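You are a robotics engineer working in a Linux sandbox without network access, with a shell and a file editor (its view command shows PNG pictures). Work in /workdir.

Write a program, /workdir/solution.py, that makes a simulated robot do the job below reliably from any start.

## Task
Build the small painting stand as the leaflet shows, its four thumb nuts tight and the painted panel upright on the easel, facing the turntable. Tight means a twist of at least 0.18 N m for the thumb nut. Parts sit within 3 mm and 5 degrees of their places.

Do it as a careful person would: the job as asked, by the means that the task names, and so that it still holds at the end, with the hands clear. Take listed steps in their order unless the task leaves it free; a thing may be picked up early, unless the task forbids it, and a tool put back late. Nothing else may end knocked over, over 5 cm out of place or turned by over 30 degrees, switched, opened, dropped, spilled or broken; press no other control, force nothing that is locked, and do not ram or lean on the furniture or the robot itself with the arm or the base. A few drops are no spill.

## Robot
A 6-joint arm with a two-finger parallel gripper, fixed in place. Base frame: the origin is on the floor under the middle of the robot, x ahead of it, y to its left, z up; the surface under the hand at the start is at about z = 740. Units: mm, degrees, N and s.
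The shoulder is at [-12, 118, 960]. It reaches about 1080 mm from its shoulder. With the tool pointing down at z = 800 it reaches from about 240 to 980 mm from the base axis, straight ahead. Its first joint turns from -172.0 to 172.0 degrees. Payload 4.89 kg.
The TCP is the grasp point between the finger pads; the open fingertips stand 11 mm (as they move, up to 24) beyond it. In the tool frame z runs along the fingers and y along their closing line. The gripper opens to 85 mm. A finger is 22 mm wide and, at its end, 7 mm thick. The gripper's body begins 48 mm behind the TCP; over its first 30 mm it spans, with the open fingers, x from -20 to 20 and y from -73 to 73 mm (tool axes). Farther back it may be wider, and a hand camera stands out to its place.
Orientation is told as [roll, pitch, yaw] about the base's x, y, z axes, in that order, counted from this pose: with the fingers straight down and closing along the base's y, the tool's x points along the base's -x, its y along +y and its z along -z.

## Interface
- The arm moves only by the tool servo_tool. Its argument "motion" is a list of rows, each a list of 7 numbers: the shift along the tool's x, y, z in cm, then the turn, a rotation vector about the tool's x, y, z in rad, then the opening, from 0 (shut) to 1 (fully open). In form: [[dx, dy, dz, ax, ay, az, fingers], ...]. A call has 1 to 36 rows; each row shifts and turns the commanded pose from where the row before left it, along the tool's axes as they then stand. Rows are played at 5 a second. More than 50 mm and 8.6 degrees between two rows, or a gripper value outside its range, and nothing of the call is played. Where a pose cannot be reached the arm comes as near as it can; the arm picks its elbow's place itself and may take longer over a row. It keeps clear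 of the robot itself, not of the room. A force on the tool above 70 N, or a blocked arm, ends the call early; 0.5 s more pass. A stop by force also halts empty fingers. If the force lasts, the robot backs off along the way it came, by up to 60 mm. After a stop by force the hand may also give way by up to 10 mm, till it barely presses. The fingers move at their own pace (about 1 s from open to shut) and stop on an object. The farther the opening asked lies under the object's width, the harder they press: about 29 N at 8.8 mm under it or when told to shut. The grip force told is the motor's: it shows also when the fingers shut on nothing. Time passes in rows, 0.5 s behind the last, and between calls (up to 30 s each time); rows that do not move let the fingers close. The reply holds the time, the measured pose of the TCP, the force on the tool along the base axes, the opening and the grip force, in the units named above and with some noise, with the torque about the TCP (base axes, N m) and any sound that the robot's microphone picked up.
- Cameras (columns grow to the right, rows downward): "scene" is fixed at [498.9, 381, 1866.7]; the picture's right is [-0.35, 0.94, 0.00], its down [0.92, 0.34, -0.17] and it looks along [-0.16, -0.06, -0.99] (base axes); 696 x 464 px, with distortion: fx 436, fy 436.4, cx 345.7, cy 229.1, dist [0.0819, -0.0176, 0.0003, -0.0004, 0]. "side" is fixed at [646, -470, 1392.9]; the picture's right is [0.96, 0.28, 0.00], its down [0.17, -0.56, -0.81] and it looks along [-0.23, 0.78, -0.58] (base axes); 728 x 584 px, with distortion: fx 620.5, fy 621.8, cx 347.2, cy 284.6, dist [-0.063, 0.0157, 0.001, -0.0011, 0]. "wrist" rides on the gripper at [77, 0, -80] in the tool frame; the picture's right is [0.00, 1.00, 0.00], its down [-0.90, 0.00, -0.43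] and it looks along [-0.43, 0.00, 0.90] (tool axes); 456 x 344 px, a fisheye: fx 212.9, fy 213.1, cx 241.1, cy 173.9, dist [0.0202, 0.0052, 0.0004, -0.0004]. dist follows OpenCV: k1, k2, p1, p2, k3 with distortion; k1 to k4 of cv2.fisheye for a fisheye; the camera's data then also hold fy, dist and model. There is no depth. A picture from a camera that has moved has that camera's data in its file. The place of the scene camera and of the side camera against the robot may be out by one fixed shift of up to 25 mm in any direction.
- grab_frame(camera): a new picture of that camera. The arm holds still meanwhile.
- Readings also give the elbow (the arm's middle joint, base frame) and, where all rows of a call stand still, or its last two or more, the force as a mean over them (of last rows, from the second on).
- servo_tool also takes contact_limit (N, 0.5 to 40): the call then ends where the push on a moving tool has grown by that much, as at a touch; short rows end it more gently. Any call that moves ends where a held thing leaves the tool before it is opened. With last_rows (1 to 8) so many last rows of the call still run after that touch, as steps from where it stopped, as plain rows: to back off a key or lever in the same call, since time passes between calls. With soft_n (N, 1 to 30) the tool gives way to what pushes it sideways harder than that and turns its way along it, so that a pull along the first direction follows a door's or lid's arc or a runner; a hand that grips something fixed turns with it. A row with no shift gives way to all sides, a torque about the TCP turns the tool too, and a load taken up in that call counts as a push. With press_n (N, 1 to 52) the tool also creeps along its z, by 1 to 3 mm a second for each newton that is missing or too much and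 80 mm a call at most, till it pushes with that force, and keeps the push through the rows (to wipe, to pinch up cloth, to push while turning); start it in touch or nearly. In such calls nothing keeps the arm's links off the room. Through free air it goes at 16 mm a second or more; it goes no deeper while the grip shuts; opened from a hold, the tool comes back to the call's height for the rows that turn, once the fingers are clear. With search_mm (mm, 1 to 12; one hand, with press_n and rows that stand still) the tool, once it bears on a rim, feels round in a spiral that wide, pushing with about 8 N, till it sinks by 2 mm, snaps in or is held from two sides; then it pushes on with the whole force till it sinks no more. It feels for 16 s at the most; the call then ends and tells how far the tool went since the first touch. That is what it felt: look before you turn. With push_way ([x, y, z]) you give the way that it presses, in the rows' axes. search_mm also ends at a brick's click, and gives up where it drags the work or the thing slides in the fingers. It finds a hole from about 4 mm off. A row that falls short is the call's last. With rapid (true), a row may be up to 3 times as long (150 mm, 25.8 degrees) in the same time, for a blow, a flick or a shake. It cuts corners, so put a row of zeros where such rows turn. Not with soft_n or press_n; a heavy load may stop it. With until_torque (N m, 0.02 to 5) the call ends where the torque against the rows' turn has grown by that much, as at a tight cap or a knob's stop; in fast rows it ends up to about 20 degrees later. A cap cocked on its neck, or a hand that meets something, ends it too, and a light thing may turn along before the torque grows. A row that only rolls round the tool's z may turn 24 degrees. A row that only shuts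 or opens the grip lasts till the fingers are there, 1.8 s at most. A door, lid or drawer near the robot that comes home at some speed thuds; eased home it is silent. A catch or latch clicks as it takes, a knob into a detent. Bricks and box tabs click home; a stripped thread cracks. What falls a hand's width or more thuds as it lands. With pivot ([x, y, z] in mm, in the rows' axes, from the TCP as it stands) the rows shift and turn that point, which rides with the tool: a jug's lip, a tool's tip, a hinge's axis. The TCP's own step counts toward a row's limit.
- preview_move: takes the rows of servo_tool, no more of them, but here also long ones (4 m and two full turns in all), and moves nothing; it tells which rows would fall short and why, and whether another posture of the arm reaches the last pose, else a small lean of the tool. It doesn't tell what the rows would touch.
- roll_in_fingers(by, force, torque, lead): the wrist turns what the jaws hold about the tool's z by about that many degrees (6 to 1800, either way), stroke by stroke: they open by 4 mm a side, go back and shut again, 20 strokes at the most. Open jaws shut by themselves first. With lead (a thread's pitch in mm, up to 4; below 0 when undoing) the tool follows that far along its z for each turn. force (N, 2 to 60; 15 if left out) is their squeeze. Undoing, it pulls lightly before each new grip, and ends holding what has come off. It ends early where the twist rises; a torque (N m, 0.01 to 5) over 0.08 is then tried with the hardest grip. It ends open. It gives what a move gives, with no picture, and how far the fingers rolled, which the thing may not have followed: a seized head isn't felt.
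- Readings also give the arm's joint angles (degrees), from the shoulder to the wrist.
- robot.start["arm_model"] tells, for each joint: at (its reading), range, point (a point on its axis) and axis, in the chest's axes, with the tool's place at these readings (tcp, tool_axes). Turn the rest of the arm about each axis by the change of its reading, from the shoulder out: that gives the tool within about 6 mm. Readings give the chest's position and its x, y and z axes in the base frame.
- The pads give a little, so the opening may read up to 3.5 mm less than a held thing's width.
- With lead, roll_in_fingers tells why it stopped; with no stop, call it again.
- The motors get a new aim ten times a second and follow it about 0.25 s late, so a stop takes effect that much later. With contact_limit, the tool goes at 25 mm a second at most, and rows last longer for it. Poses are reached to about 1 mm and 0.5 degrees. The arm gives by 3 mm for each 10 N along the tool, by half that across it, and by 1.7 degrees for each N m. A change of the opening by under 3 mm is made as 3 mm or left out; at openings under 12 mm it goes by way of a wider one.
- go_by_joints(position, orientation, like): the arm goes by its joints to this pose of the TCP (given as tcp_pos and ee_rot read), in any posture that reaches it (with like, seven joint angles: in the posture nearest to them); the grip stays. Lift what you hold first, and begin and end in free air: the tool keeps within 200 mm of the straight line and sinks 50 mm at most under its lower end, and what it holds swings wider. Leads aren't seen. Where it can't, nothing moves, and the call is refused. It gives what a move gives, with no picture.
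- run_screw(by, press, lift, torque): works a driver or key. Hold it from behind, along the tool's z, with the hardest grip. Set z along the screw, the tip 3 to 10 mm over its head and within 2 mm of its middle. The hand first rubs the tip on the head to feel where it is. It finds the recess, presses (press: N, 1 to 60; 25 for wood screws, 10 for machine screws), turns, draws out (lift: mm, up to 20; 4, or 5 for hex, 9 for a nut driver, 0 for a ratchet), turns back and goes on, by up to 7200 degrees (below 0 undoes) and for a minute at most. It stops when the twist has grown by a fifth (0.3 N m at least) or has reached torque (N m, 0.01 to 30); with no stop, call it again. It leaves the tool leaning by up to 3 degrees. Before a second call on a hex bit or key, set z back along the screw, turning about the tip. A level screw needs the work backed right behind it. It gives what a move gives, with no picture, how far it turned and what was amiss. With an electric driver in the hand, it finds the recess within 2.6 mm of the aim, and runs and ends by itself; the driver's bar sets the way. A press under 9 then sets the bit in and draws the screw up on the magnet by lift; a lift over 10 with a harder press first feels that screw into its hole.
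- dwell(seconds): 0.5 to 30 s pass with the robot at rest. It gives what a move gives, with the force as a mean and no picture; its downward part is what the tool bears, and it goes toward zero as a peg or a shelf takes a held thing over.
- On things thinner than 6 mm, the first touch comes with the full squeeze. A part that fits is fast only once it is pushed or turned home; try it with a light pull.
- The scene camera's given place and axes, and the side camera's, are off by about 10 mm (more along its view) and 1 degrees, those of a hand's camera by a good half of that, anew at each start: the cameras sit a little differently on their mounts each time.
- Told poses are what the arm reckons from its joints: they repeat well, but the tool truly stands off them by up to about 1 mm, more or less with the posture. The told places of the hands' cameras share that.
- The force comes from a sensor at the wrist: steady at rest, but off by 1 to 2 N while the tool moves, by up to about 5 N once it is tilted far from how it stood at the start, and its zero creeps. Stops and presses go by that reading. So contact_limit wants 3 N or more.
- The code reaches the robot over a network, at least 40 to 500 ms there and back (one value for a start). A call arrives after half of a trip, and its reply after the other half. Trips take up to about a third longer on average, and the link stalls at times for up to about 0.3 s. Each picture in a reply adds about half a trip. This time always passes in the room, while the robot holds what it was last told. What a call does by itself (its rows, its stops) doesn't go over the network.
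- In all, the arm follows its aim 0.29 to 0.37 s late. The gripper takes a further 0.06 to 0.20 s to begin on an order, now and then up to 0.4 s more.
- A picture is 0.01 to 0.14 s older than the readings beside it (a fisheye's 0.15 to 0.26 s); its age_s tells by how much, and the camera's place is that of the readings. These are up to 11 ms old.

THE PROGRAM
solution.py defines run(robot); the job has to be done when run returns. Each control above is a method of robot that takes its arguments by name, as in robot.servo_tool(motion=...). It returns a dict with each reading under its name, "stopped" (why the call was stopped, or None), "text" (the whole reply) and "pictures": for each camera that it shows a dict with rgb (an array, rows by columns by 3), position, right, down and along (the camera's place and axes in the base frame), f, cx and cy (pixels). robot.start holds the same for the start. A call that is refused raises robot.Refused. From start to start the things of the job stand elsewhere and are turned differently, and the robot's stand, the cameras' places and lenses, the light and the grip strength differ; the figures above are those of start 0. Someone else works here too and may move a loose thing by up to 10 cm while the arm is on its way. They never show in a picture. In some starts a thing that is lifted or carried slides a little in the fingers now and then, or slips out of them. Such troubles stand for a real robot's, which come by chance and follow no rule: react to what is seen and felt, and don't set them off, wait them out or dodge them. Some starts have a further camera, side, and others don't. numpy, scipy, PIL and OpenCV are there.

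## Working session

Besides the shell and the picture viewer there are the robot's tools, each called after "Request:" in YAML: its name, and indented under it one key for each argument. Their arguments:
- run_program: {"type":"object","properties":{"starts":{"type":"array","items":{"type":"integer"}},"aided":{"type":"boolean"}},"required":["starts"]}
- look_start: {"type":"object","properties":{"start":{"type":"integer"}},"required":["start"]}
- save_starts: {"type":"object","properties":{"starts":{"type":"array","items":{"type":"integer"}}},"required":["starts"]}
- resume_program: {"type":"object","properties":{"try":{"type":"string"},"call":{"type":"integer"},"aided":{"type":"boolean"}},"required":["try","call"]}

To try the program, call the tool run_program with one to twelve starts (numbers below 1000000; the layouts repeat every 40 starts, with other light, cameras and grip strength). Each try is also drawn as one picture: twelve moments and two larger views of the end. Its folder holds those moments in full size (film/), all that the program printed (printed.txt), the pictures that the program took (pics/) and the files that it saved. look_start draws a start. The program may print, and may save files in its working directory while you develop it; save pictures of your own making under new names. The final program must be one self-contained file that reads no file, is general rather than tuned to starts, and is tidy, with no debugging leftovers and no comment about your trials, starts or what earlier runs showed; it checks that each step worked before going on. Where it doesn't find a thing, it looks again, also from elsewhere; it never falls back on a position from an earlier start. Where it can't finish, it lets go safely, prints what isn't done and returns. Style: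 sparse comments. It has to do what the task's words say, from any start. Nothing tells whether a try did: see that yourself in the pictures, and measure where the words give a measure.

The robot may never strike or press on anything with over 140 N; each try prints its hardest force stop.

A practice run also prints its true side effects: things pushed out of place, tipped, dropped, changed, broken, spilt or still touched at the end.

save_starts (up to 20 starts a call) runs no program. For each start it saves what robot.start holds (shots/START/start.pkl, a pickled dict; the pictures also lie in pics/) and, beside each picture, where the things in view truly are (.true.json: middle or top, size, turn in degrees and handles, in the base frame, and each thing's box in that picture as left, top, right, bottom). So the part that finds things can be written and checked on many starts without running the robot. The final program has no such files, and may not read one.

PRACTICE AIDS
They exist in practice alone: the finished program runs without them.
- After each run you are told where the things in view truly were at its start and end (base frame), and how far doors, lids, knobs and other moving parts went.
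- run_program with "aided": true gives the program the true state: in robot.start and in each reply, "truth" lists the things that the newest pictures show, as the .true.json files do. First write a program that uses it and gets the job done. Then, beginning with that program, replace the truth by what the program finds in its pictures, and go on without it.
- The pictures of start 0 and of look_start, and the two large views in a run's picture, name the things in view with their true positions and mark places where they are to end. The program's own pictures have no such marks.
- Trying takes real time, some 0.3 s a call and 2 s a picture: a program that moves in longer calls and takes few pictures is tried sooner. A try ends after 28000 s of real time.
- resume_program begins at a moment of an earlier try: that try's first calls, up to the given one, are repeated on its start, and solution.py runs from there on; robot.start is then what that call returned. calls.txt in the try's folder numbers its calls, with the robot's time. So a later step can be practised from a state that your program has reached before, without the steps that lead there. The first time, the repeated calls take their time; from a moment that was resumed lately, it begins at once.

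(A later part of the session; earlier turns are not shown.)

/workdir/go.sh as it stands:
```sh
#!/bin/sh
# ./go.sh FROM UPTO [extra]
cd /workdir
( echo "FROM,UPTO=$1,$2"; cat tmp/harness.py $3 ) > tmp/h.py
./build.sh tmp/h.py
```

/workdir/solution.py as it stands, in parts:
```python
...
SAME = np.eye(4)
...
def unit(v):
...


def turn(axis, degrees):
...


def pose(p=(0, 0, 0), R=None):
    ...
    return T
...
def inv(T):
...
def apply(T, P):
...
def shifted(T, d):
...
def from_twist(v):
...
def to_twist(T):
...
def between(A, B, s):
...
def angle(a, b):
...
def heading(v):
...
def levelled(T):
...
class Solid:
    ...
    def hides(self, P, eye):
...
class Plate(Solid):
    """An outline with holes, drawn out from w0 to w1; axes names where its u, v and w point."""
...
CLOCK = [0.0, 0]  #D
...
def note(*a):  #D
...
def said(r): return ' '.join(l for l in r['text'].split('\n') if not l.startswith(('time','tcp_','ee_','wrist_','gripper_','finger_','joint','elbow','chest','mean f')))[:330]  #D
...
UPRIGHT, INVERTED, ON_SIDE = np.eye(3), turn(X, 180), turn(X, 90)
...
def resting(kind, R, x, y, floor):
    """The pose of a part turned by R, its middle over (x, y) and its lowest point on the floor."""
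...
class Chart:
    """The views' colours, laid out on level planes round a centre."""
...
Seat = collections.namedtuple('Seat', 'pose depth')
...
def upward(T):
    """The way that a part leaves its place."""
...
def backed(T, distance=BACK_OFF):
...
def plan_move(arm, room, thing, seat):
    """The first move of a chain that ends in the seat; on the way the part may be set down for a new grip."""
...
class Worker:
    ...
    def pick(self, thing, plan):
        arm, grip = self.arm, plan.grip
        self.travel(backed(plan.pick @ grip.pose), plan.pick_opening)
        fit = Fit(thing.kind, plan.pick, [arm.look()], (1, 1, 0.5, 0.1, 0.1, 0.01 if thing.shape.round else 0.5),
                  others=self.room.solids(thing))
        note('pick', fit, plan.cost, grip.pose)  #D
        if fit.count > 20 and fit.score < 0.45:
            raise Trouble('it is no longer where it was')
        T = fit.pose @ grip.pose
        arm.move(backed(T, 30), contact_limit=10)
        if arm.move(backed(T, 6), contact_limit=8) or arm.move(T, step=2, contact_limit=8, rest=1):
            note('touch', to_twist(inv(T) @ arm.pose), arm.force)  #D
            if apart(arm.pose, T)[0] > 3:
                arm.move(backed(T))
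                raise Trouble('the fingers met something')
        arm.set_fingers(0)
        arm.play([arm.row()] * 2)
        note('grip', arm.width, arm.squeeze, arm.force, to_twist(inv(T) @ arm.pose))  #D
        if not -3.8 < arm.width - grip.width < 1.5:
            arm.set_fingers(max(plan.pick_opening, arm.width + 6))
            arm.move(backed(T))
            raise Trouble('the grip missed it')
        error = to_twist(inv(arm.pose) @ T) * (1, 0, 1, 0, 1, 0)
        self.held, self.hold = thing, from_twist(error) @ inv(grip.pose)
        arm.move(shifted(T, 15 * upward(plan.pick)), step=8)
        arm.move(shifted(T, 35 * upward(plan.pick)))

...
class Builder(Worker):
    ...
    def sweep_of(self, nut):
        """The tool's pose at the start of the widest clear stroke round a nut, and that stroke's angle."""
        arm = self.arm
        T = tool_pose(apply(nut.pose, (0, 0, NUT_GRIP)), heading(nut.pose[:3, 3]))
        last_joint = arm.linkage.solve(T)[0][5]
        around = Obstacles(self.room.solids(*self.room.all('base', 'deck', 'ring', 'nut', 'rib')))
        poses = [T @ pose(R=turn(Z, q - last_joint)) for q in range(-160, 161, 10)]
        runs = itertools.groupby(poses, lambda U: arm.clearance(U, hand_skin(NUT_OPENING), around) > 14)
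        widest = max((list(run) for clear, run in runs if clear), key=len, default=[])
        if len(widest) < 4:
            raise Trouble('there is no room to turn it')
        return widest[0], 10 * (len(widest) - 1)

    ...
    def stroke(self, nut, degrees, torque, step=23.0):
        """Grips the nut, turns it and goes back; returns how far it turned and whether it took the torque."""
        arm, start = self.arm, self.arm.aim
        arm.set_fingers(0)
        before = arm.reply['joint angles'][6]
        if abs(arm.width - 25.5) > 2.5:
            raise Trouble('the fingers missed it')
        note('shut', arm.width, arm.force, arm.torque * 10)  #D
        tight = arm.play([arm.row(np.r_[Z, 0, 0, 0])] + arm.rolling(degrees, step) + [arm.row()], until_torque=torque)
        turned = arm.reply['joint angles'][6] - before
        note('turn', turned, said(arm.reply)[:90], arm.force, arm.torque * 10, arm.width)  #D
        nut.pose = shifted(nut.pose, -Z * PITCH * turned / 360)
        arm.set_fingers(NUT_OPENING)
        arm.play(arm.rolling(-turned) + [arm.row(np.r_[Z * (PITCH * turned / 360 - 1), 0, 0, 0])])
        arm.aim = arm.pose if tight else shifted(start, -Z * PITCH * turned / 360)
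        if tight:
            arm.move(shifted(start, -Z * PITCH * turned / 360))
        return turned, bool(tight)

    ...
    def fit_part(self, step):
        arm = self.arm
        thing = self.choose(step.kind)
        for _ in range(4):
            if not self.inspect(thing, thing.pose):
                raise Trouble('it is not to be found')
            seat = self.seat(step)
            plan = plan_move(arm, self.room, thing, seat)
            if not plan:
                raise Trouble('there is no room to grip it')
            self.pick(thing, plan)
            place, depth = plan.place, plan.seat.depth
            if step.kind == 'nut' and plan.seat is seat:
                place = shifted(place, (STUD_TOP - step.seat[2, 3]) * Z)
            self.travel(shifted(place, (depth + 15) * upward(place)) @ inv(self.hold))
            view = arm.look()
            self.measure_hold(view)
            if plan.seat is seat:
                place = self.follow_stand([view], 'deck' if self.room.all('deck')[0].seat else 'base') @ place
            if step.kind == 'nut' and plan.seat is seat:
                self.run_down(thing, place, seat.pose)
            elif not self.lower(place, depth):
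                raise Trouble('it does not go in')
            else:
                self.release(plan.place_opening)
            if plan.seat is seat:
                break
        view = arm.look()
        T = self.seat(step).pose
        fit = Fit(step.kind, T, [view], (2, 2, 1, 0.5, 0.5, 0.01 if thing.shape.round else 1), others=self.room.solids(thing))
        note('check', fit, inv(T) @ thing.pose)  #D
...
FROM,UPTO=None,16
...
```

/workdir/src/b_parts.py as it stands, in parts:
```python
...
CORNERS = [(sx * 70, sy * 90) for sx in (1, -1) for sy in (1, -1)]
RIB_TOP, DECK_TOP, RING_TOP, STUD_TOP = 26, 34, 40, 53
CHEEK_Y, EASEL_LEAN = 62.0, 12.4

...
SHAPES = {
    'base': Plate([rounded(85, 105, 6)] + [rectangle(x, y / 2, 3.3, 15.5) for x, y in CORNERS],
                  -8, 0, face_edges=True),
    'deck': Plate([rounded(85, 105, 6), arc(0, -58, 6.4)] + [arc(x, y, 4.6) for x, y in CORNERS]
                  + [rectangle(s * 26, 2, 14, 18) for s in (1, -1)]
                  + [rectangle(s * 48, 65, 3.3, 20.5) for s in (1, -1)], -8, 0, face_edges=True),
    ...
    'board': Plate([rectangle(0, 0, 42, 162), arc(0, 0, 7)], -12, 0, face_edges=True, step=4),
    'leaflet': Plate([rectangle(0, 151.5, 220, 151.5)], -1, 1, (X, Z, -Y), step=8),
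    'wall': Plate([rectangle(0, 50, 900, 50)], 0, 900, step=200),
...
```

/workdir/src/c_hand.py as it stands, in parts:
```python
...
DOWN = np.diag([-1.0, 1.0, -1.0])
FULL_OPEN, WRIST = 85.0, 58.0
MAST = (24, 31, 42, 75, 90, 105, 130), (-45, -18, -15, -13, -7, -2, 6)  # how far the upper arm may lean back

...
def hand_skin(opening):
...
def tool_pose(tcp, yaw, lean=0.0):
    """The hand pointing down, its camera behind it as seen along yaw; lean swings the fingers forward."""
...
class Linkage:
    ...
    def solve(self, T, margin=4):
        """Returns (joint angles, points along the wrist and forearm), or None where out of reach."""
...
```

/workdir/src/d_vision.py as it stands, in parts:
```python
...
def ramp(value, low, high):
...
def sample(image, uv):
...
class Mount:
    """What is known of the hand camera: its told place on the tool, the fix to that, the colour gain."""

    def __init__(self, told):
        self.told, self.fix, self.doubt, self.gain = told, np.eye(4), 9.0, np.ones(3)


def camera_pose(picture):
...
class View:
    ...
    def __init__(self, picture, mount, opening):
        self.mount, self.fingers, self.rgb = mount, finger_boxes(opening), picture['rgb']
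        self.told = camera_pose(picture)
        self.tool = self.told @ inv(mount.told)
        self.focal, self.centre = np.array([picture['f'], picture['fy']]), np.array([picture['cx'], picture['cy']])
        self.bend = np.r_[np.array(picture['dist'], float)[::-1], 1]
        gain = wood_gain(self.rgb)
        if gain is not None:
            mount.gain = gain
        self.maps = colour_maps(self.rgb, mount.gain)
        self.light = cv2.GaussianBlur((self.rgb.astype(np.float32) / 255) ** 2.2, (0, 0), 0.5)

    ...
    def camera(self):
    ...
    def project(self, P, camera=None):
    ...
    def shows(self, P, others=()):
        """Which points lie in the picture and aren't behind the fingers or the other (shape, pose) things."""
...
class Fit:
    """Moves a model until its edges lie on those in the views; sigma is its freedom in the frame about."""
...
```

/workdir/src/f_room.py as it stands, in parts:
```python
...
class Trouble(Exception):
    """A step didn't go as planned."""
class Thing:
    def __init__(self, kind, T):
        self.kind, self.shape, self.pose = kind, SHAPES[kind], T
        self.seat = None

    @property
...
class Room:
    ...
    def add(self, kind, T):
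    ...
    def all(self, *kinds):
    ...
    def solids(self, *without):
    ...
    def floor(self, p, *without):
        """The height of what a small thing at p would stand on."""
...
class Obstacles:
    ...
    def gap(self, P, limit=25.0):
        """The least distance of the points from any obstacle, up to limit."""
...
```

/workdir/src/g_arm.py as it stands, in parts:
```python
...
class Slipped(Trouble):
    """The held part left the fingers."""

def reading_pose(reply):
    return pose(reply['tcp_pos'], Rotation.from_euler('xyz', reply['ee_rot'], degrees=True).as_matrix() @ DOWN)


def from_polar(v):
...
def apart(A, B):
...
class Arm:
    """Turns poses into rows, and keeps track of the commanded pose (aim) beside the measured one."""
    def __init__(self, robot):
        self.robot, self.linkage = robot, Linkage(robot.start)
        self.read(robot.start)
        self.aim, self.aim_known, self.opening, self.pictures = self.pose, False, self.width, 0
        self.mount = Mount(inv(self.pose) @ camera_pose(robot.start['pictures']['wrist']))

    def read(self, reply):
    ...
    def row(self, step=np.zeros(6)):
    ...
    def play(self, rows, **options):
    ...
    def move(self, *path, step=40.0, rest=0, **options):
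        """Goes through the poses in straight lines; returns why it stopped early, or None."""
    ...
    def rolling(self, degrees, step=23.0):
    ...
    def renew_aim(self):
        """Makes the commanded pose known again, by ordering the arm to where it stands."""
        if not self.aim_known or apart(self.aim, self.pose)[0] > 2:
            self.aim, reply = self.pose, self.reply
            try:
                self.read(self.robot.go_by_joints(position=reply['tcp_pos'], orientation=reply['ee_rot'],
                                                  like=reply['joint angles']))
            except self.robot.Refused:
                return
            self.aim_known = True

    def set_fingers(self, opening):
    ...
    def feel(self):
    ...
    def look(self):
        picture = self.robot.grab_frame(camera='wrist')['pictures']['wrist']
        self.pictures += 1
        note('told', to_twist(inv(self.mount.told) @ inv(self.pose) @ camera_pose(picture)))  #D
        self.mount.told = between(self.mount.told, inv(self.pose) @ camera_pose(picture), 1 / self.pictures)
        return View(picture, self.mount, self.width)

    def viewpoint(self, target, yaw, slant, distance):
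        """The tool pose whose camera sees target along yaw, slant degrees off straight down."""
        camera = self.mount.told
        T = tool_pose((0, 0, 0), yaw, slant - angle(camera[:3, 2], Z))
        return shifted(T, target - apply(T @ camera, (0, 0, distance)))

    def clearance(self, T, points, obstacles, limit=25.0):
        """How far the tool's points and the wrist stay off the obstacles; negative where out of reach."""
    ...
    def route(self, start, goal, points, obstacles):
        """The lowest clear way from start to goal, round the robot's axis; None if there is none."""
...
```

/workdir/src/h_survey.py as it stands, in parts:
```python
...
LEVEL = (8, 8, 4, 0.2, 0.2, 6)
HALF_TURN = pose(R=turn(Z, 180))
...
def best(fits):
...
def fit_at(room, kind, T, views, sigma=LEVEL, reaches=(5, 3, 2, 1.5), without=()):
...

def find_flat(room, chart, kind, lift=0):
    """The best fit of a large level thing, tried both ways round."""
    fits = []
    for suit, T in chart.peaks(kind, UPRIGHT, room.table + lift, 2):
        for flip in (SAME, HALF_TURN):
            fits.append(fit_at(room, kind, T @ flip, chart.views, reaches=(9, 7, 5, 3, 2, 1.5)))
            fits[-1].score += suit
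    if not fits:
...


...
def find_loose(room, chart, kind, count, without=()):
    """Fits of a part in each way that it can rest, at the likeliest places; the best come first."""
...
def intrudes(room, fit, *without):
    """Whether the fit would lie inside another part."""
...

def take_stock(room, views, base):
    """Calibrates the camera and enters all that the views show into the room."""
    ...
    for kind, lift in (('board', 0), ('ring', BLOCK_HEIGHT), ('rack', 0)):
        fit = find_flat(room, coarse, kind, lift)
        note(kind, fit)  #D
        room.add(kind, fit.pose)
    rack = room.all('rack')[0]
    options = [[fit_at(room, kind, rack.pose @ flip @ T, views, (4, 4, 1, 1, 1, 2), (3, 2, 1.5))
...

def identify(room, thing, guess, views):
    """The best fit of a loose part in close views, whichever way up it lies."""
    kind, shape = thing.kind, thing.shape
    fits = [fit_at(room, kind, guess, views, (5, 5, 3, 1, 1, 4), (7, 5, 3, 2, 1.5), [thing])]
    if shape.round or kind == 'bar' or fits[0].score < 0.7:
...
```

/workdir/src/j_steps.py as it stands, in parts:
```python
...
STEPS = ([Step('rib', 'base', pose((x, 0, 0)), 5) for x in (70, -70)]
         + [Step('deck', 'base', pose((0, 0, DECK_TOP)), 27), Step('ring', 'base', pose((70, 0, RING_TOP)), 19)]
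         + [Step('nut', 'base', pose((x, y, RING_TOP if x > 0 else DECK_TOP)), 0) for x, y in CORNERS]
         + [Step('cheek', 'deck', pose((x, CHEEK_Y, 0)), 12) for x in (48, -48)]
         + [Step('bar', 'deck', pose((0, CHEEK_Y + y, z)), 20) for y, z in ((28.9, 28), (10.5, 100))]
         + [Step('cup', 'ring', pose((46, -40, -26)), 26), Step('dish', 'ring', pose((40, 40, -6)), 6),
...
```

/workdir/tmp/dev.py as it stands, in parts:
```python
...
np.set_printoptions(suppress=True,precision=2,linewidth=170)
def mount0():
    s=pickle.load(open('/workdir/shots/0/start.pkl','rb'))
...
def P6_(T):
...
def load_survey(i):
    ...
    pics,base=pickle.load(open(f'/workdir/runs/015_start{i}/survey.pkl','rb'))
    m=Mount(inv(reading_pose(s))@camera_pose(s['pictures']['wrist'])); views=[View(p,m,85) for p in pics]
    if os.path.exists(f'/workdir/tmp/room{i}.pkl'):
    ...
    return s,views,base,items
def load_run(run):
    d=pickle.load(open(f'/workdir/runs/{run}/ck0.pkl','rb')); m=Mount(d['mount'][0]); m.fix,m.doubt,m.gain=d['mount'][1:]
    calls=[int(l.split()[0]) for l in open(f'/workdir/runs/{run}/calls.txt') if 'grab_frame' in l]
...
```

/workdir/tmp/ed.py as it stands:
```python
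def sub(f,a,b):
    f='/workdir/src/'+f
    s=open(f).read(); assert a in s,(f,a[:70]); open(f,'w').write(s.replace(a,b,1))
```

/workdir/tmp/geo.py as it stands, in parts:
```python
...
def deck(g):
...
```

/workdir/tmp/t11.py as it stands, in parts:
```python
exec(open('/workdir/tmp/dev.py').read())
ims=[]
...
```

View /workdir/tmp/a.png

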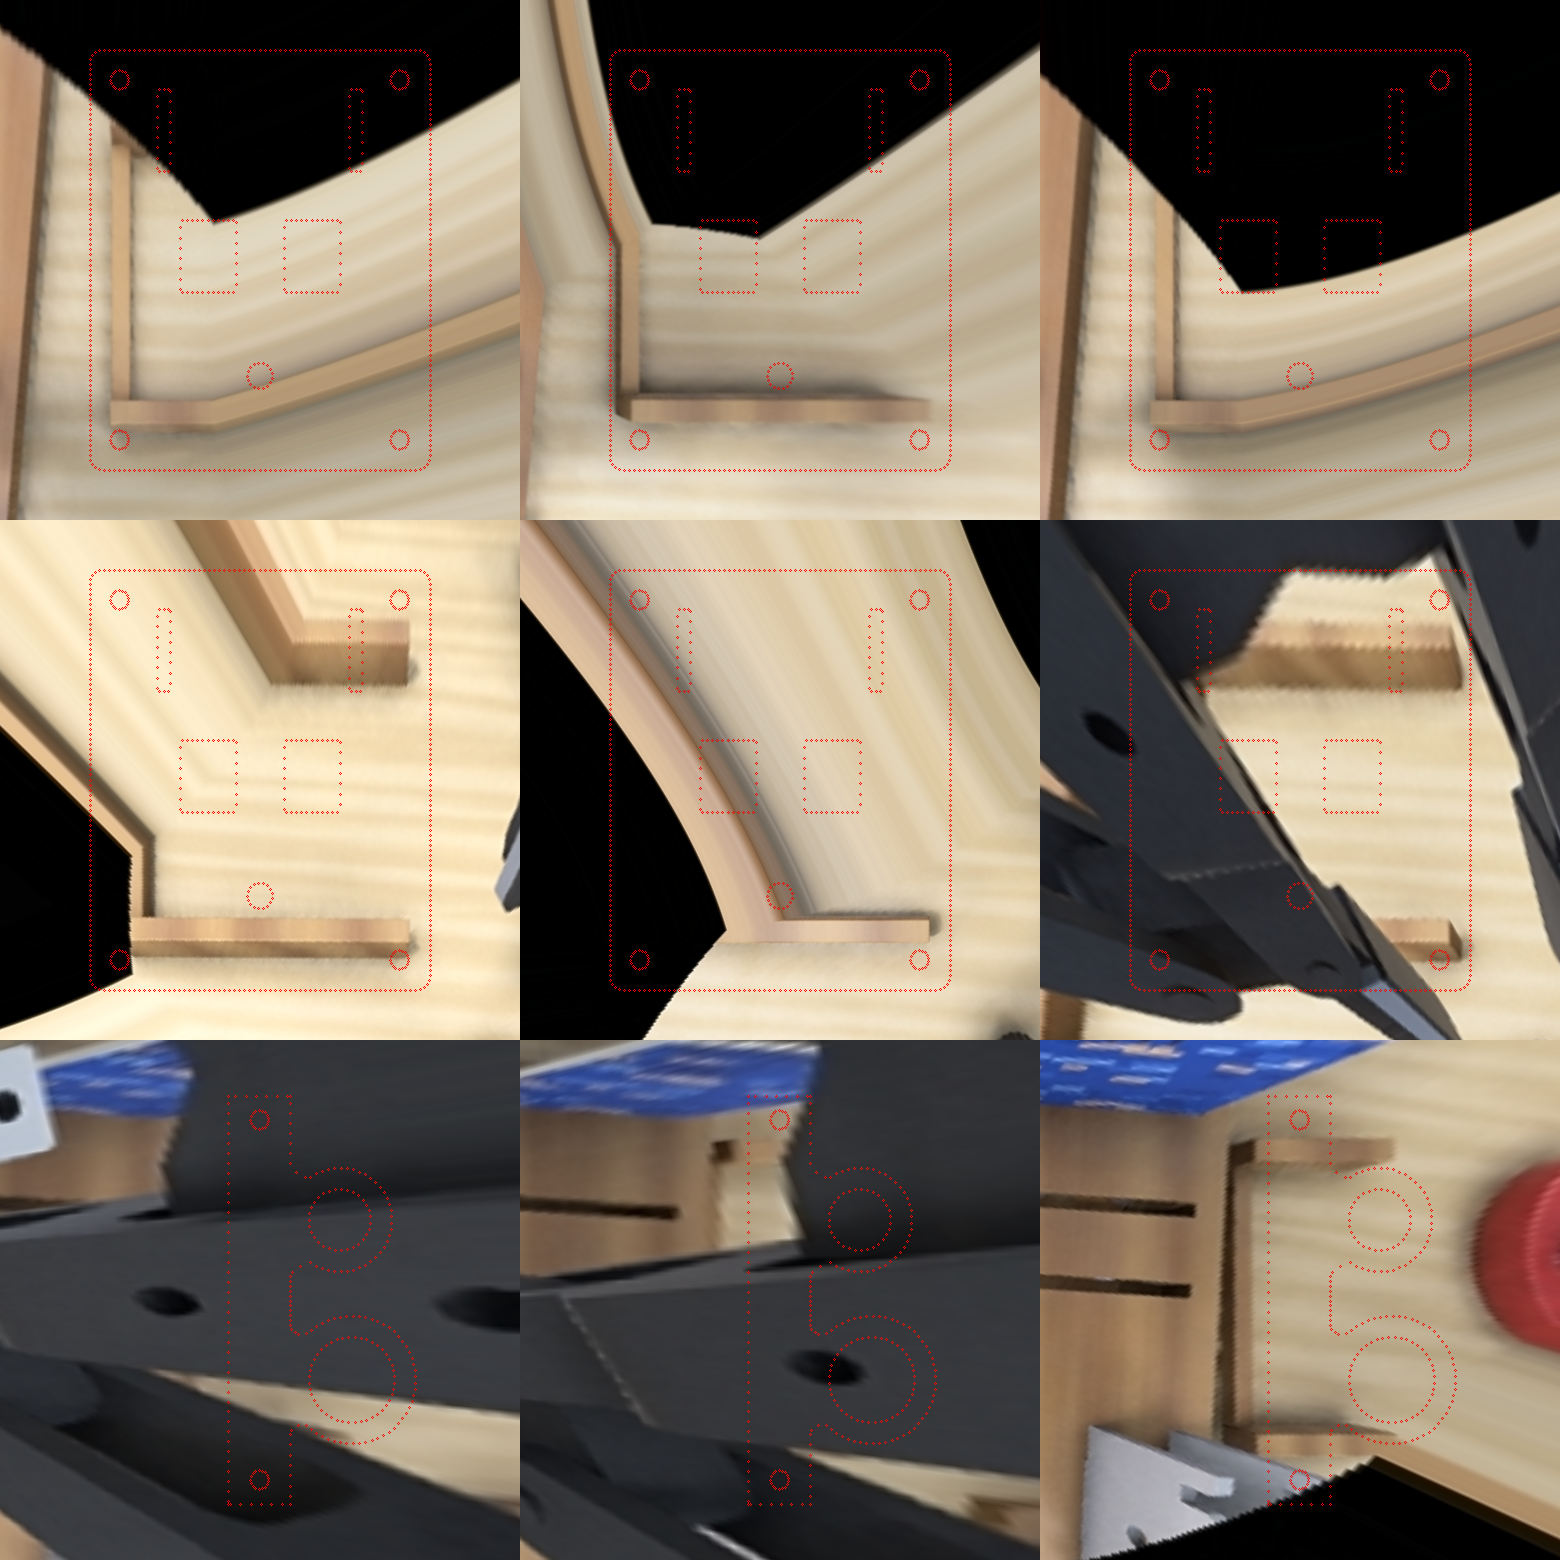

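```bash
cd /workdir && cp -r src tmp/src_bak1 && cat > tmp/e1.py <<'EOF'
exec(open('/workdir/tmp/ed.py').read())
sub('c_hand.py',"FULL_OPEN, WRIST = 85.0, 58.0\n","CAMERA = pose((77, 0, -80), turn(Z, 90) @ turn(X, -25.5))\nFULL_OPEN, WRIST = 85.0, 58.0\n")
sub('d_vision.py','''    """What is known of the hand camera: its told place on the tool, the fix to that, the colour gain."""

    def __init__(self, told):
        self.told, self.fix, self.doubt, self.gain = told, np.eye(4), 9.0, np.ones(3)
''','''    """The hand camera's errors: its told place against the arm's readings, its seat on the hand, its colours."""

    def __init__(self):
        self.offsets, self.fix, self.doubt, self.gain = [], np.eye(4), 9.0, np.ones(3)
''')
sub('d_vision.py','''        self.told = camera_pose(picture)
        self.tool = self.told @ inv(mount.told)
''','''        self.told = shifted(camera_pose(picture), -np.median(mount.offsets, axis=0))
        self.tool = self.told @ inv(CAMERA)
''')
sub('g_arm.py','''        self.aim, self.aim_known, self.opening, self.pictures = self.pose, False, self.width, 0
        self.mount = Mount(inv(self.pose) @ camera_pose(robot.start['pictures']['wrist']))
''','''        self.aim, self.aim_known, self.opening, self.mount = self.pose, False, self.width, Mount()
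''')
sub('g_arm.py','''        self.pictures += 1
        note('told', to_twist(inv(self.mount.told) @ inv(self.pose) @ camera_pose(picture)))  #D
        self.mount.told = between(self.mount.told, inv(self.pose) @ camera_pose(picture), 1 / self.pictures)
''','''        self.mount.offsets.append(picture['position'] - (self.pose @ CAMERA)[:3, 3])
        note('pic', self.pose)  #D
''')
sub('g_arm.py','''        camera = self.mount.told
        T = tool_pose((0, 0, 0), yaw, slant - angle(camera[:3, 2], Z))
        return shifted(T, target - apply(T @ camera, (0, 0, distance)))
''','''        T = tool_pose((0, 0, 0), yaw, slant - angle(CAMERA[:3, 2], Z))
        return shifted(T, target - apply(T @ CAMERA, (0, 0, distance)))
''')
sub('b_parts.py',"""    'leaflet': Plate""","""    'deck rest': Plate([[(-75, -82), (75, -82), (75, -70), (-65, -70), (-65, 68), (75, 68), (75, 82), (-75, 82)]],
                       -22, -9, step=20),
    'ring rest': Plate([[(-36, -82), (48, -82), (48, -64), (-25, -64), (-25, 68), (48, 68), (48, 82), (-36, 82)]],
                       -20, -8, step=20),
    'leaflet': Plate""")
sub('h_survey.py','''def find_flat(room, chart, kind, lift=0):
    """The best fit of a large level thing, tried both ways round."""
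    fits = []
    for suit, T in chart.peaks(kind, UPRIGHT, room.table + lift, 2):
        for flip in (SAME, HALF_TURN):
            fits.append(fit_at(room, kind, T @ flip, chart.views, reaches=(9, 7, 5, 3, 2, 1.5)))
''','''def find_flat(room, chart, kind, lift=0, sigma=LEVEL):
    """The best fit of a large level thing, tried both ways round."""
    fits = []
    for suit, T in chart.peaks(kind, UPRIGHT, room.table + lift, 2):
        for flip in (SAME, HALF_TURN):
            fits.append(fit_at(room, kind, T @ flip, chart.views, sigma, (9, 7, 5, 3, 2, 1.5)))
''')
sub('h_survey.py','''        fit = find_flat(room, coarse, kind, lift)
        note(kind, fit)  #D
        room.add(kind, fit.pose)
''','''        fit = find_flat(room, coarse, kind, lift, (8, 8, 0.2, 0.05, 0.05, 6))
        note(kind, fit)  #D
        room.add(kind, fit.pose)
    for plate in room.all('deck', 'ring'):
        room.add(plate.kind + ' rest', plate.pose)
''')
sub('h_survey.py','''def take_stock(''','''def painted_first(T, views):
    """Turns the panel's pose so that its painted face looks towards -y."""
    face = apply(T, [(x, 0, z) for x in range(-55, 56, 10) for z in range(30, 171, 10)])
    paint = 0
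    for view in views:
        seen = view.shows(face)
        if seen.any():
            blue = sample(view.maps['blue'], view.project(face[None]))[0, seen]
            paint -= (blue - 0.15).sum() * unit(view.camera[:3, 3] - face.mean(0)) @ T[:3, 1]
    note('paint', paint)  #D
    return T if paint >= 0 else T @ HALF_TURN


def take_stock(''')
sub('h_survey.py',"paint -= (blue - 0.15).sum() * unit(view.camera[:3, 3] - face.mean(0)) @ T[:3, 1]","paint -= (blue - 0.15).sum() * (unit(view.camera[:3, 3] - face.mean(0)) @ T[:3, 1])")
sub('f_room.py',"        self.seat = None\n","        self.seat, self.tries = None, 0\n")
sub('b_parts.py',"RIB_TOP, DECK_TOP, RING_TOP, STUD_TOP = 26, 34, 40, 53\nCHEEK_Y, EASEL_LEAN = 62.0, 12.4","DECK_TOP, RING_TOP, THREAD_TOP, STUD_TOP = 34, 40, 46.6, 53\nCHEEK_Y, EASEL_LEAN = 62.0, 11.5")
sub('j_steps.py',"pose((x, y, RING_TOP if x > 0 else DECK_TOP)), 0)","pose((x, y, THREAD_TOP)), 7)")
EOF
python3 tmp/e1.py
cat > src/k_work.py <<'EOF'


# ---------------------------------------------------------------- looking, picking and placing

SURE = 0.6
SWEEPS = ((640, 310, 90), (560, 290, 0), (720, 290, -90))


class Worker:
    def __init__(self, robot):
        self.arm = Arm(robot)
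        self.room = Room(self.arm.pose[2, 3] - 300)
        self.held = self.hold = self.held_width = self.origin = None

    def points(self, opening=None):
        if self.held:
            return np.vstack([hand_skin(self.arm.width), apply(self.hold, self.held.shape.P)])
        return hand_skin(opening or self.arm.width)

    def obstacles(self):
        return Obstacles(self.room.solids(self.held), self.room.table)

    def travel(self, goal, opening=None, obstacles=None):
        """Goes to the goal by a clear way; empty fingers arrive with the given opening."""
        arm, opening = self.arm, None if self.held else opening
        arm.renew_aim()
        if opening and opening < arm.width - 2:
            arm.set_fingers(opening)
        path = arm.route(arm.aim, goal, self.points(), obstacles or self.obstacles())
        if not path:
            raise Trouble('there is no clear way')
        if arm.move(*path, step=48, rest=2):
            raise Trouble('the hand met something on its way')
        if opening and opening > arm.width + 2:
            arm.set_fingers(opening)
        if self.held and arm.width < self.held_width - min(3.0, 0.7 * self.held_width):
            raise Slipped('it slipped out of the fingers')

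    def sweep(self, azimuth, radius, height, roll):
        """Pictures of the whole work area, from above all that stands there."""
        views, above = [], Obstacles(self.room.solids(self.held), self.room.table + 160)
        for offset in sorted(np.linspace(-41, 49, 8), reverse=heading(self.arm.aim[:3, 3]) >= azimuth - 10):
            self.travel(from_polar((radius, azimuth + offset, self.room.table + height, 0, 0, roll)), FULL_OPEN, above)
            views.append(self.arm.look())
        return views

    def survey(self):
        arm, room = self.arm, self.room
        azimuth, above = heading(arm.pose[:3, 3]), Obstacles([], room.table + 160)
        for offset in (0, -30, 30, -60, 60, None):
            view = arm.look()
            peaks = Chart([view], view.tool[:3, 3], 600, 4.0).peaks('base', UPRIGHT, room.table + 3, 3)
            fits = [Fit('base', T, [view], (15, 15, 15, 1.5, 1.5, 5), (8, 5, 3, 2)) for _, T in peaks]
            fits = [fit for fit in fits if fit.edge * min(1, fit.count / 280) > 0.8]
            if fits:
                break
            if offset is None:
                raise Trouble('the base plate is not to be seen')
            self.travel(from_polar((640, azimuth + offset, room.table + 460, 0, 8, 0)), obstacles=above)
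        base = best(fits).pose
        azimuth = heading(base[:3, 3])
        views = self.sweep(azimuth, *SWEEPS[0])
        for yaw, slant in ((70, 55), (20, 5), (-50, 50), (-110, 10), (-170, 35)):
            T = arm.viewpoint(base[:3, 3], azimuth + yaw, slant, 280 / np.cos(np.radians(slant)))
            if arm.route(arm.aim, T, self.points(), above):
                self.travel(T, obstacles=above)
                views.append(arm.look())
        take_stock(room, views, base)

    def look_at(self, kind, T, earlier, *without):
        """A close picture of the part at T, from another side than the earlier ones."""
        arm, shape, obstacles = self.arm, SHAPES[kind], self.obstacles()
        target, P, options = apply(T, shape.middle), apply(T, shape.P[::len(shape.P) // 24]), []
        for yaw, slant, far in itertools.product(range(0, 360, 30), (14, 28, 42), (1, 1.3, 1.7, 2.2)):
            U = arm.viewpoint(target, yaw, slant, far * (150 + shape.radius))
            eye = (U @ CAMERA)[:3, 3]
            parallax = min([angle(eye - target, view.camera[:3, 3] - target) for view in earlier], default=50)
            options.append((apart(arm.aim, U)[1] / 100 + 2 * far + 4 * ramp(parallax, 50, 10), U, eye))
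        options.sort(key=lambda option: option[0])
        for allowed in (0.15, 0.5, 1):
            for _, U, eye in options:
                if arm.clearance(U, self.points(FULL_OPEN), obstacles) < 22:
                    continue
                hidden = np.any([other.hides(apply(inv(V), P), apply(inv(V), eye))
                                 for other, V in self.room.solids(self.held, *without)], axis=0)
                if hidden.mean() <= allowed and arm.route(arm.aim, U, self.points(), obstacles):
                    self.travel(U, FULL_OPEN)
                    return arm.look()
        raise Trouble('it cannot be seen from anywhere')

    def inspect(self, thing):
        """Looks for the loose part where it is thought to be and round there; true if it is found."""
        views = [self.look_at(thing.kind, thing.pose, [], thing)]
        for _ in range(3):
            views.append(self.look_at(thing.kind, thing.pose, views, thing))
            fit, before = identify(self.room, thing, views), thing.middle
            note('inspect', thing.kind, fit)  #D
            if not fit or fit.score < 0.3:
                break
            thing.pose = painted_first(fit.pose, views) if thing.kind == 'panel' else fit.pose
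            if np.linalg.norm(thing.middle - before) > 30:
                views = [self.look_at(thing.kind, thing.pose, [], thing)]
            elif fit.score > SURE:
                return True
        return False

    def search(self, kind):
        """Looks over the whole table again and enters the likely places of a part, one by one."""
        room = self.room
        middle = room.all('base')[0].middle
        for sweep in SWEEPS:
            chart = Chart(self.sweep(heading(middle), *sweep), unit(middle * (1, 1, 0)) * 580, 620, 2.5)
            tried = []
            for fit in find_loose(room, chart, kind, 5 + len(room.all(kind))):
                p = apply(fit.pose, SHAPES[kind].middle)
                if len(tried) < 3 and all(np.linalg.norm(p - q) > 40 for q in tried) and not intrudes(room, fit):
                    tried.append(p)
                    note('candidate', kind, fit)  #D
                    yield room.add(kind, fit.pose)

    def find(self, kind):
        """A loose part of the kind, seen from close by; the one with the most room above it comes first."""
        def awkward(thing):
            return thing.tries, -Obstacles(self.room.solids(thing)).gap(thing.middle[None] + (0, 0, 90), 90)

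        known = sorted((thing for thing in self.room.all(kind) if not thing.seat), key=awkward)
        for thing in itertools.chain(known, self.search(kind)):
            if np.hypot(*thing.middle[:2]) < 1080 and self.inspect(thing):
                return thing
            self.room.things.remove(thing)
        raise Lost('it is not to be found')

    def pick(self, thing, plan):
        arm, grip = self.arm, plan.grip
        self.travel(backed(plan.pick @ grip.pose), plan.pick_opening)
        fit = Fit(thing.kind, plan.pick, [arm.look()], (1, 1, 0.3, 0.1, 0.1, 0.01 if thing.shape.round else 0.5),
                  others=self.room.solids(thing))
        note('pick', fit, plan.cost, grip.pose)  #D
        if fit.count > 20 and fit.score < 0.45:
            raise Trouble('it is no longer where it was')
        T = fit.pose @ grip.pose
        if (arm.move(backed(T, 30), contact_limit=10) or arm.move(backed(T, 6), contact_limit=8)
                or arm.move(T, step=2, contact_limit=8, rest=1)):
            note('touch', to_twist(inv(T) @ arm.pose), arm.force)  #D
            if apart(arm.pose, T)[0] > 3:
                arm.move(backed(T), rest=2)
                raise Trouble('the fingers met something')
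        arm.set_fingers(0)
        arm.play([arm.row()] * 2)
        note('grip', arm.width, arm.squeeze, arm.force, to_twist(inv(T) @ arm.pose))  #D
        if not -3.8 < arm.width - grip.width < 1.5:
            arm.set_fingers(max(plan.pick_opening, arm.width + 6))
            arm.move(backed(T), rest=2)
            raise Trouble('the grip missed it')
        error = to_twist(inv(arm.pose) @ T) * (1, 0, 1, 0, 1, 0)
        self.held, self.hold, self.held_width = thing, from_twist(error) @ inv(grip.pose), arm.width
        self.origin = fit.pose, plan.pick_opening
        arm.move(shifted(T, 15 * upward(plan.pick)), step=8)
        arm.move(shifted(T, 35 * upward(plan.pick)))

    def measure_hold(self, view):
        """Finds how the part really sits in the fingers; it may have slid or swung there."""
        kind, pads = self.held.kind, view.tool @ pose((0, 0, 16))

        def fitted(slide, swing):
            T = pads @ pose((0, 0, slide), turn(Y, swing)) @ inv(pads) @ view.tool @ self.hold
            return Fit(kind, T, [view], (1.5, 0.7, 1, 0.3, 1.5, 0.4), (6, 4, 3, 2, 1.5), about=pads)

        fit = fitted(0, 0)
        note('hold', fit)  #D
        if fit.edge < 0.75:
            other = max((fitted(slide, swing) for slide in (0, 4, 8) for swing in (0, -6, 6, -14, 14)),
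                        key=lambda fit: fit.edge)
            note('hold again', other)  #D
            fit = other if other.edge > fit.edge + 0.1 else fit
        self.hold = inv(view.tool) @ fit.pose

    def lower(self, place, depth, search):
        """Lets the held part down into its place, feeling for the opening where it meets a rim."""
        arm, up = self.arm, upward(place)
        T = place @ inv(self.hold)

        def short():
            return (arm.pose[:3, 3] - T[:3, 3]) @ up

        stopped = arm.move(shifted(T, (depth + 4) * up), contact_limit=8, rest=2)
        note('entry', bool(stopped), short(), to_twist(inv(place) @ arm.pose @ self.hold), arm.force)  #D
        if stopped and short() > depth + 6:
            return False
        stopped = arm.move(shifted(T, -4 * up), step=1.5, contact_limit=6)
        note('down', bool(stopped), short(), to_twist(inv(place) @ arm.pose @ self.hold), arm.force, arm.torque)  #D
        for _ in range(2):
            if short() < 1.8 or not search:
                break
            way = [float(v) for v in -up @ arm.pose[:3, :3]]
            arm.play([arm.row()] * 10, press_n=12, search_mm=search, push_way=way)
            note('search', said(arm.reply), short(), to_twist(inv(place) @ arm.pose @ self.hold), arm.force)  #D
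        return short() < (2 if search else 6)

    def release(self, opening):
        arm, thing = self.arm, self.held
        thing.pose, self.held = arm.pose @ self.hold, None
        arm.set_fingers(opening)
        arm.move(backed(arm.aim), rest=2)

    def hover(self, place, depth):
        """Carries the held part to just above its place and takes a picture there."""
        self.travel(shifted(place, (depth + 15) * upward(place)) @ inv(self.hold))
        view = self.arm.look()
        self.measure_hold(view)
        return view

    def set_down(self, place, depth, opening):
        self.hover(place, depth)
        if not self.lower(place, depth, 3 if depth else 0):
            self.arm.move(shifted(self.arm.aim, (depth + 15) * upward(place)), rest=2)
            raise Trouble('it cannot be set down')
        self.release(opening)

    def recover(self, trouble):
        """Leaves the hand empty and in free air."""
        arm = self.arm
        if self.held and not isinstance(trouble, Slipped):
            try:
                return self.set_down(self.origin[0], 14 * (self.held.kind in ('cheek', 'panel')), self.origin[1])
            except Slipped:
                pass
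            except Trouble:
                arm.move(shifted(arm.aim, (self.room.table - apply(arm.aim, self.points())[:, 2].min()) * Z),
                         contact_limit=5)
        if self.held:
            thing, self.held = self.held, None
            thing.pose = arm.pose @ self.hold
            thing.pose = resting(thing.kind, thing.pose[:3, :3], *thing.middle[:2], self.room.floor(thing.middle, thing))
        if arm.opening < arm.width + 2:
            arm.set_fingers(arm.width + 12)
        arm.move(shifted(arm.aim, 50 * Z), contact_limit=15, rest=2)
EOF
cat > src/m_job.py <<'EOF'


# ---------------------------------------------------------------- the job

PITCH, NUT_GRIP, NUT_OPENING = 1.0, 28.4, 36
SNUG, TIGHT = 0.07, 0.26


class Builder(Worker):
    def seat(self, step):
        return self.room.all(step.support)[0].pose @ step.seat

    def follow_stand(self, views, wide=False):
        """Refits the stand's top plate and moves all that is built along with it; true if it is seen."""
        room = self.room
        plate = next((deck for deck in room.all('deck') if deck.seat), room.all('base')[0])
        built = [thing for thing in room.things if thing.seat or thing.kind == 'base']
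        others = room.solids(plate, self.held, *built * wide)
        if self.held:
            others += [(self.held.shape, view.tool @ self.hold) for view in views]
        guesses = [levelled(plate.pose)]
        if wide:
            chart = Chart(views, plate.middle, 300, 3.0)
            guesses += [T if T[:3, 0] @ plate.pose[:3, 0] > 0 else T @ HALF_TURN
                        for _, T in chart.peaks(plate.kind, UPRIGHT, plate.pose[2, 3] - 8, 2)]
        fit = max((Fit(plate.kind, T, views, (2 + 6 * wide, 2 + 6 * wide, 0.5, 0.02, 0.02, 1 + 4 * wide),
                       (9, 7, 5, 3, 2, 1.5)[0 if wide else 3:], others) for T in guesses), key=lambda fit: fit.edge)
        note('stand', plate.kind, fit)  #D
        if fit.count < 60 or fit.edge < 0.6:
            return fit.count < 60 and not wide
        change = fit.pose @ inv(plate.pose)
        for thing in built:
            thing.pose = change @ thing.pose
        return True

    def find_stand(self):
        base, views = self.room.all('base')[0], []
        for _ in range(3):
            views.append(self.look_at('base', shifted(base.pose, 30 * Z), views, base, *self.room.all('deck')))
            if len(views) > 1 and self.follow_stand(views, wide=True):
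                return
        raise Trouble('the stand is not to be seen')

    def insert(self, step, plan):
        on_stand = inv(self.seat(step)) @ plan.place
        for search in (3, 4, 6):
            if self.follow_stand([self.hover(self.seat(step) @ on_stand, step.depth)]):
                place = self.seat(step) @ on_stand
                if self.lower(place, step.depth, search):
                    return self.release(plan.place_opening)
                self.arm.move(shifted(self.arm.aim, (step.depth + 15) * upward(place)), step=10, rest=2)
            self.find_stand()
        raise Trouble('it does not go in')

    def confirm(self, thing, step):
        """Looks whether the part sits in its place, and enters it there if it does."""
        views = [self.arm.look()]
        self.follow_stand(views)
        T = self.seat(step)
        for _ in range(3):
            fit = Fit(step.kind, T, views, (2, 2, 1, 1, 1, 0.01 if thing.shape.round else 1),
                      others=self.room.solids(thing))
            note('check', fit, inv(T) @ thing.pose)  #D
            if fit.count > 25 and fit.edge > 0.6 and np.linalg.norm(fit.change[:3]) < 2.5:
                thing.pose, thing.seat = fit.pose if step.kind in ('deck', 'ring') else T, step
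                return
            views.append(self.look_at(step.kind, T, views, thing))
        raise Trouble('it does not sit in its place')

    def fit_part(self, step):
        thing = self.find(step.kind)
        thing.tries += 1
        for _ in range(4):
            seat = Seat(self.seat(step), step.depth)
            plan = plan_move(self.arm, self.room, thing, seat)
            if not plan:
                raise Trouble('there is no room to grip it')
            self.pick(thing, plan)
            if plan.seat is seat:
                self.insert(step, plan)
                return self.confirm(thing, step)
            self.set_down(plan.place, plan.seat.depth, plan.place_opening)
            if not self.inspect(thing):
                raise Trouble('it is not where it was set down')
        raise Trouble('no grip suits it')

    def reach_nut(self, nut):
        """Puts the open fingers round a nut on its stud; returns the angle that they are free to turn."""
        arm, skin = self.arm, hand_skin(NUT_OPENING)
        T = tool_pose(apply(nut.pose, (0, 0, NUT_GRIP)), heading(nut.pose[:3, 3]))
        last_joint = arm.linkage.solve(T)[0][5]
        around = Obstacles(self.room.solids(*self.room.all('base', 'deck', 'ring', 'nut', 'rib')))
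        poses = [T @ pose(R=turn(Z, q - last_joint)) for q in range(-160, 161, 5)]
        gaps = [arm.clearance(U, skin, around) for U in poses]
        strokes = [(least, [k for k, _ in run]) for least in (3, 5, 8, 14)
                   for clear, run in itertools.groupby(enumerate(gaps), lambda gap: gap[1] > least) if clear]
        _, stroke = max(strokes, key=lambda s: np.sqrt(s[0]) * (len(s[1]) - 1), default=(0, []))
        if len(stroke) < 4:
            raise Trouble('there is no room to turn it')
        self.travel(backed(poses[stroke[0]], 35), NUT_OPENING)
        if arm.move(poses[stroke[0]], contact_limit=8, rest=1):
            raise Trouble('the fingers met something')
        return 5 * (len(stroke) - 1)

    def turn_nut(self, nut, degrees, torque, step):
        """Turns a nut stroke by stroke; returns how far it went and whether it took the torque."""
        arm, stroke = self.arm, self.reach_nut(nut)
        start, total, firm = arm.aim, 0, False
        while total < degrees - 10 and not firm:
            arm.set_fingers(0)
            if abs(arm.width - 25) > 3:
                raise Trouble('the fingers missed it')
            before = arm.reply['joint angles'][6]
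            note('shut', arm.width, arm.force, arm.torque * 10)  #D
            firm = bool(arm.play(arm.rolling(min(stroke, degrees - total), step) + [arm.row()], until_torque=torque))
            turned = arm.reply['joint angles'][6] - before
            note('turn', turned, said(arm.reply)[:90], arm.force, arm.torque * 10, arm.width)  #D
            total += turned
            nut.pose = shifted(nut.pose, -Z * PITCH * turned / 360)
            arm.set_fingers(NUT_OPENING)
            if total < degrees - 10 and not firm:
                goal = shifted(start, -Z * PITCH * total / 360)
                arm.play(arm.rolling(-min(stroke, degrees - total + turned)))
                arm.move(goal, rest=1)
        arm.aim, arm.aim_known = arm.pose, False
        arm.move(backed(arm.aim, 35), rest=1)
        return total, firm

    def gap_under(self, nut):
        x, _, z = apply(inv(self.room.all('base')[0].pose), nut.pose[:3, 3])
        return z - (RING_TOP if x > 0 else DECK_TOP)

    def tighten(self):
        """Runs all four nuts down before any is tightened: one alone would lever the deck up."""
        nuts = [nut for k in (4, 7, 5, 6) for nut in self.room.all('nut') if nut.seat is STEPS[k]]
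        for nut in nuts:
            note('RUN', self.turn_nut(nut, (self.gap_under(nut) - 1.0) / PITCH * 360, SNUG, 23), self.gap_under(nut))
        for torque, degrees, step in ((SNUG, 200, 8), (SNUG, 200, 8), (SNUG, 400, 8), (TIGHT, 300, 3), (TIGHT, 100, 3)):
            for nut in nuts:
                note('TIGHT', torque, self.turn_nut(nut, degrees, torque, step), self.gap_under(nut))

    def attempt(self, job, *arguments):
        for _ in range(5):
            try:
                return job(*arguments)
            except Trouble as trouble:
                note('TROUBLE', repr(trouble))  #D
                last = trouble
                self.recover(trouble)
                if isinstance(trouble, Lost):
                    break
        raise last
EOF
python3 - <<'EOF'
exec(open('/workdir/tmp/ed.py').read())
sub('g_arm.py','''def reading_pose(''','''class Lost(Trouble):
    """A part is nowhere to be seen."""


def reading_pose(''')
sub('h_survey.py','''def identify(room, thing, guess, views):
    """The best fit of a loose part in close views, whichever way up it lies."""
    kind, shape = thing.kind, thing.shape
''','''def identify(room, thing, views):
    """The best fit of a loose part in close views, whichever way up it lies."""
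    kind, shape, guess = thing.kind, thing.shape, thing.pose
''')
EOF
cat > tmp/harness.py <<'EOF'
import pickle,glob,os,traceback
def save(b,name):
    m=b.arm.mount
    pickle.dump(dict(things=[(t.kind,t.pose,[k for k,s in enumerate(STEPS) if s is t.seat]) for t in b.room.things],table=b.room.table,spots=b.room.spots,
      mount=(m.offsets,m.fix,m.doubt,m.gain),aim=b.arm.aim,opening=b.arm.opening,call=CLOCK[1]),open(name,'wb'))
def load(b,name):
    d=pickle.load(open(name,'rb')); m=b.arm.mount; m.offsets,m.fix,m.doubt,m.gain=d['mount']
    b.room.table,b.room.spots,b.arm.aim,b.arm.opening=d['table'],d['spots'],d['aim'],d['opening']
    for k,T,s in d['things']: b.room.add(k,T).seat=STEPS[s[0]] if s else None
    CLOCK[1]=d['call']
class Spy:
    def __init__(s,r): s.r=r; s.start=r.start; s.Refused=r.Refused
    def __getattr__(s,n):
        def f(**k):
            o=getattr(s.r,n)(**k); CLOCK[1]+=1; CLOCK[0]=o.get('time',CLOCK[0])
            if 'sound' in o.get('text','') or 'heard' in o.get('text',''): note('SOUND',said(o))
            return o
        return f
JOBS=list(range(8))+['t']+list(range(8,16))
def run(robot):
    b=Builder(Spy(robot))
    if FROM: load(b,f'/workdir/runs/{FROM[0]}/ck{FROM[1]}.pkl')
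    else: b.survey(); save(b,'ck0.pkl'); note('CK',0)
    for k in range(FROM[1] if FROM else 0,UPTO):
        j=JOBS[k]; note('STEP',k,'tighten' if j=='t' else STEPS[j].kind)
        try:
            if j=='t': b.tighten()
            else: b.attempt(b.fit_part,STEPS[j])
        except Trouble as e: note('GIVE UP',e); print('trouble',k,e); break
        b.arm.feel(); save(b,f'ck{k+1}.pkl'); note('CK',k+1,'cpu',time.process_time())
EOF
python3 - <<'EOF'
s=open('/workdir/tmp/dev.py').read()
a=s.index('def mount0'); b=s.index('def P6_')
s=s[:a]+s[b:]
s=s.replace("m=Mount(inv(reading_pose(s))@camera_pose(s['pictures']['wrist'])); views","m=Mount(); m.offsets=[np.zeros(3)]; views")
s=s.replace("m=Mount(d['mount'][0]); m.fix,m.doubt,m.gain=d['mount'][1:]","m=Mount(); m.offsets,m.fix,m.doubt,m.gain=d['mount']")
s=s.replace("def load_run(run):\n    d=pickle.load(open(f'/workdir/runs/{run}/ck0.pkl','rb'))","def load_run(run,ck=0,src=None):\n    d=pickle.load(open(f'/workdir/runs/{src or run}/ck{ck}.pkl','rb'))")
s+='''def room_of(d):
    r=Room(d['table']); r.spots=d['spots']
    for k,T,s in d['things']: r.add(k,T).seat=STEPS[s[0]] if s else None
    return r
'''
open('/workdir/tmp/dev.py','w').write(s)
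EOF
./go.sh None 17; grep -n "turn_nut" -A3 solution.py | head -5
```

```text
1633:    def turn_nut(self, nut, degrees, torque, step):
1634-        """Turns a nut stroke by stroke; returns how far it went and whether it took the torque."""
1635-        arm, stroke = self.arm, self.reach_nut(nut)
1636-        start, total, firm = arm.aim, 0, False
--
```

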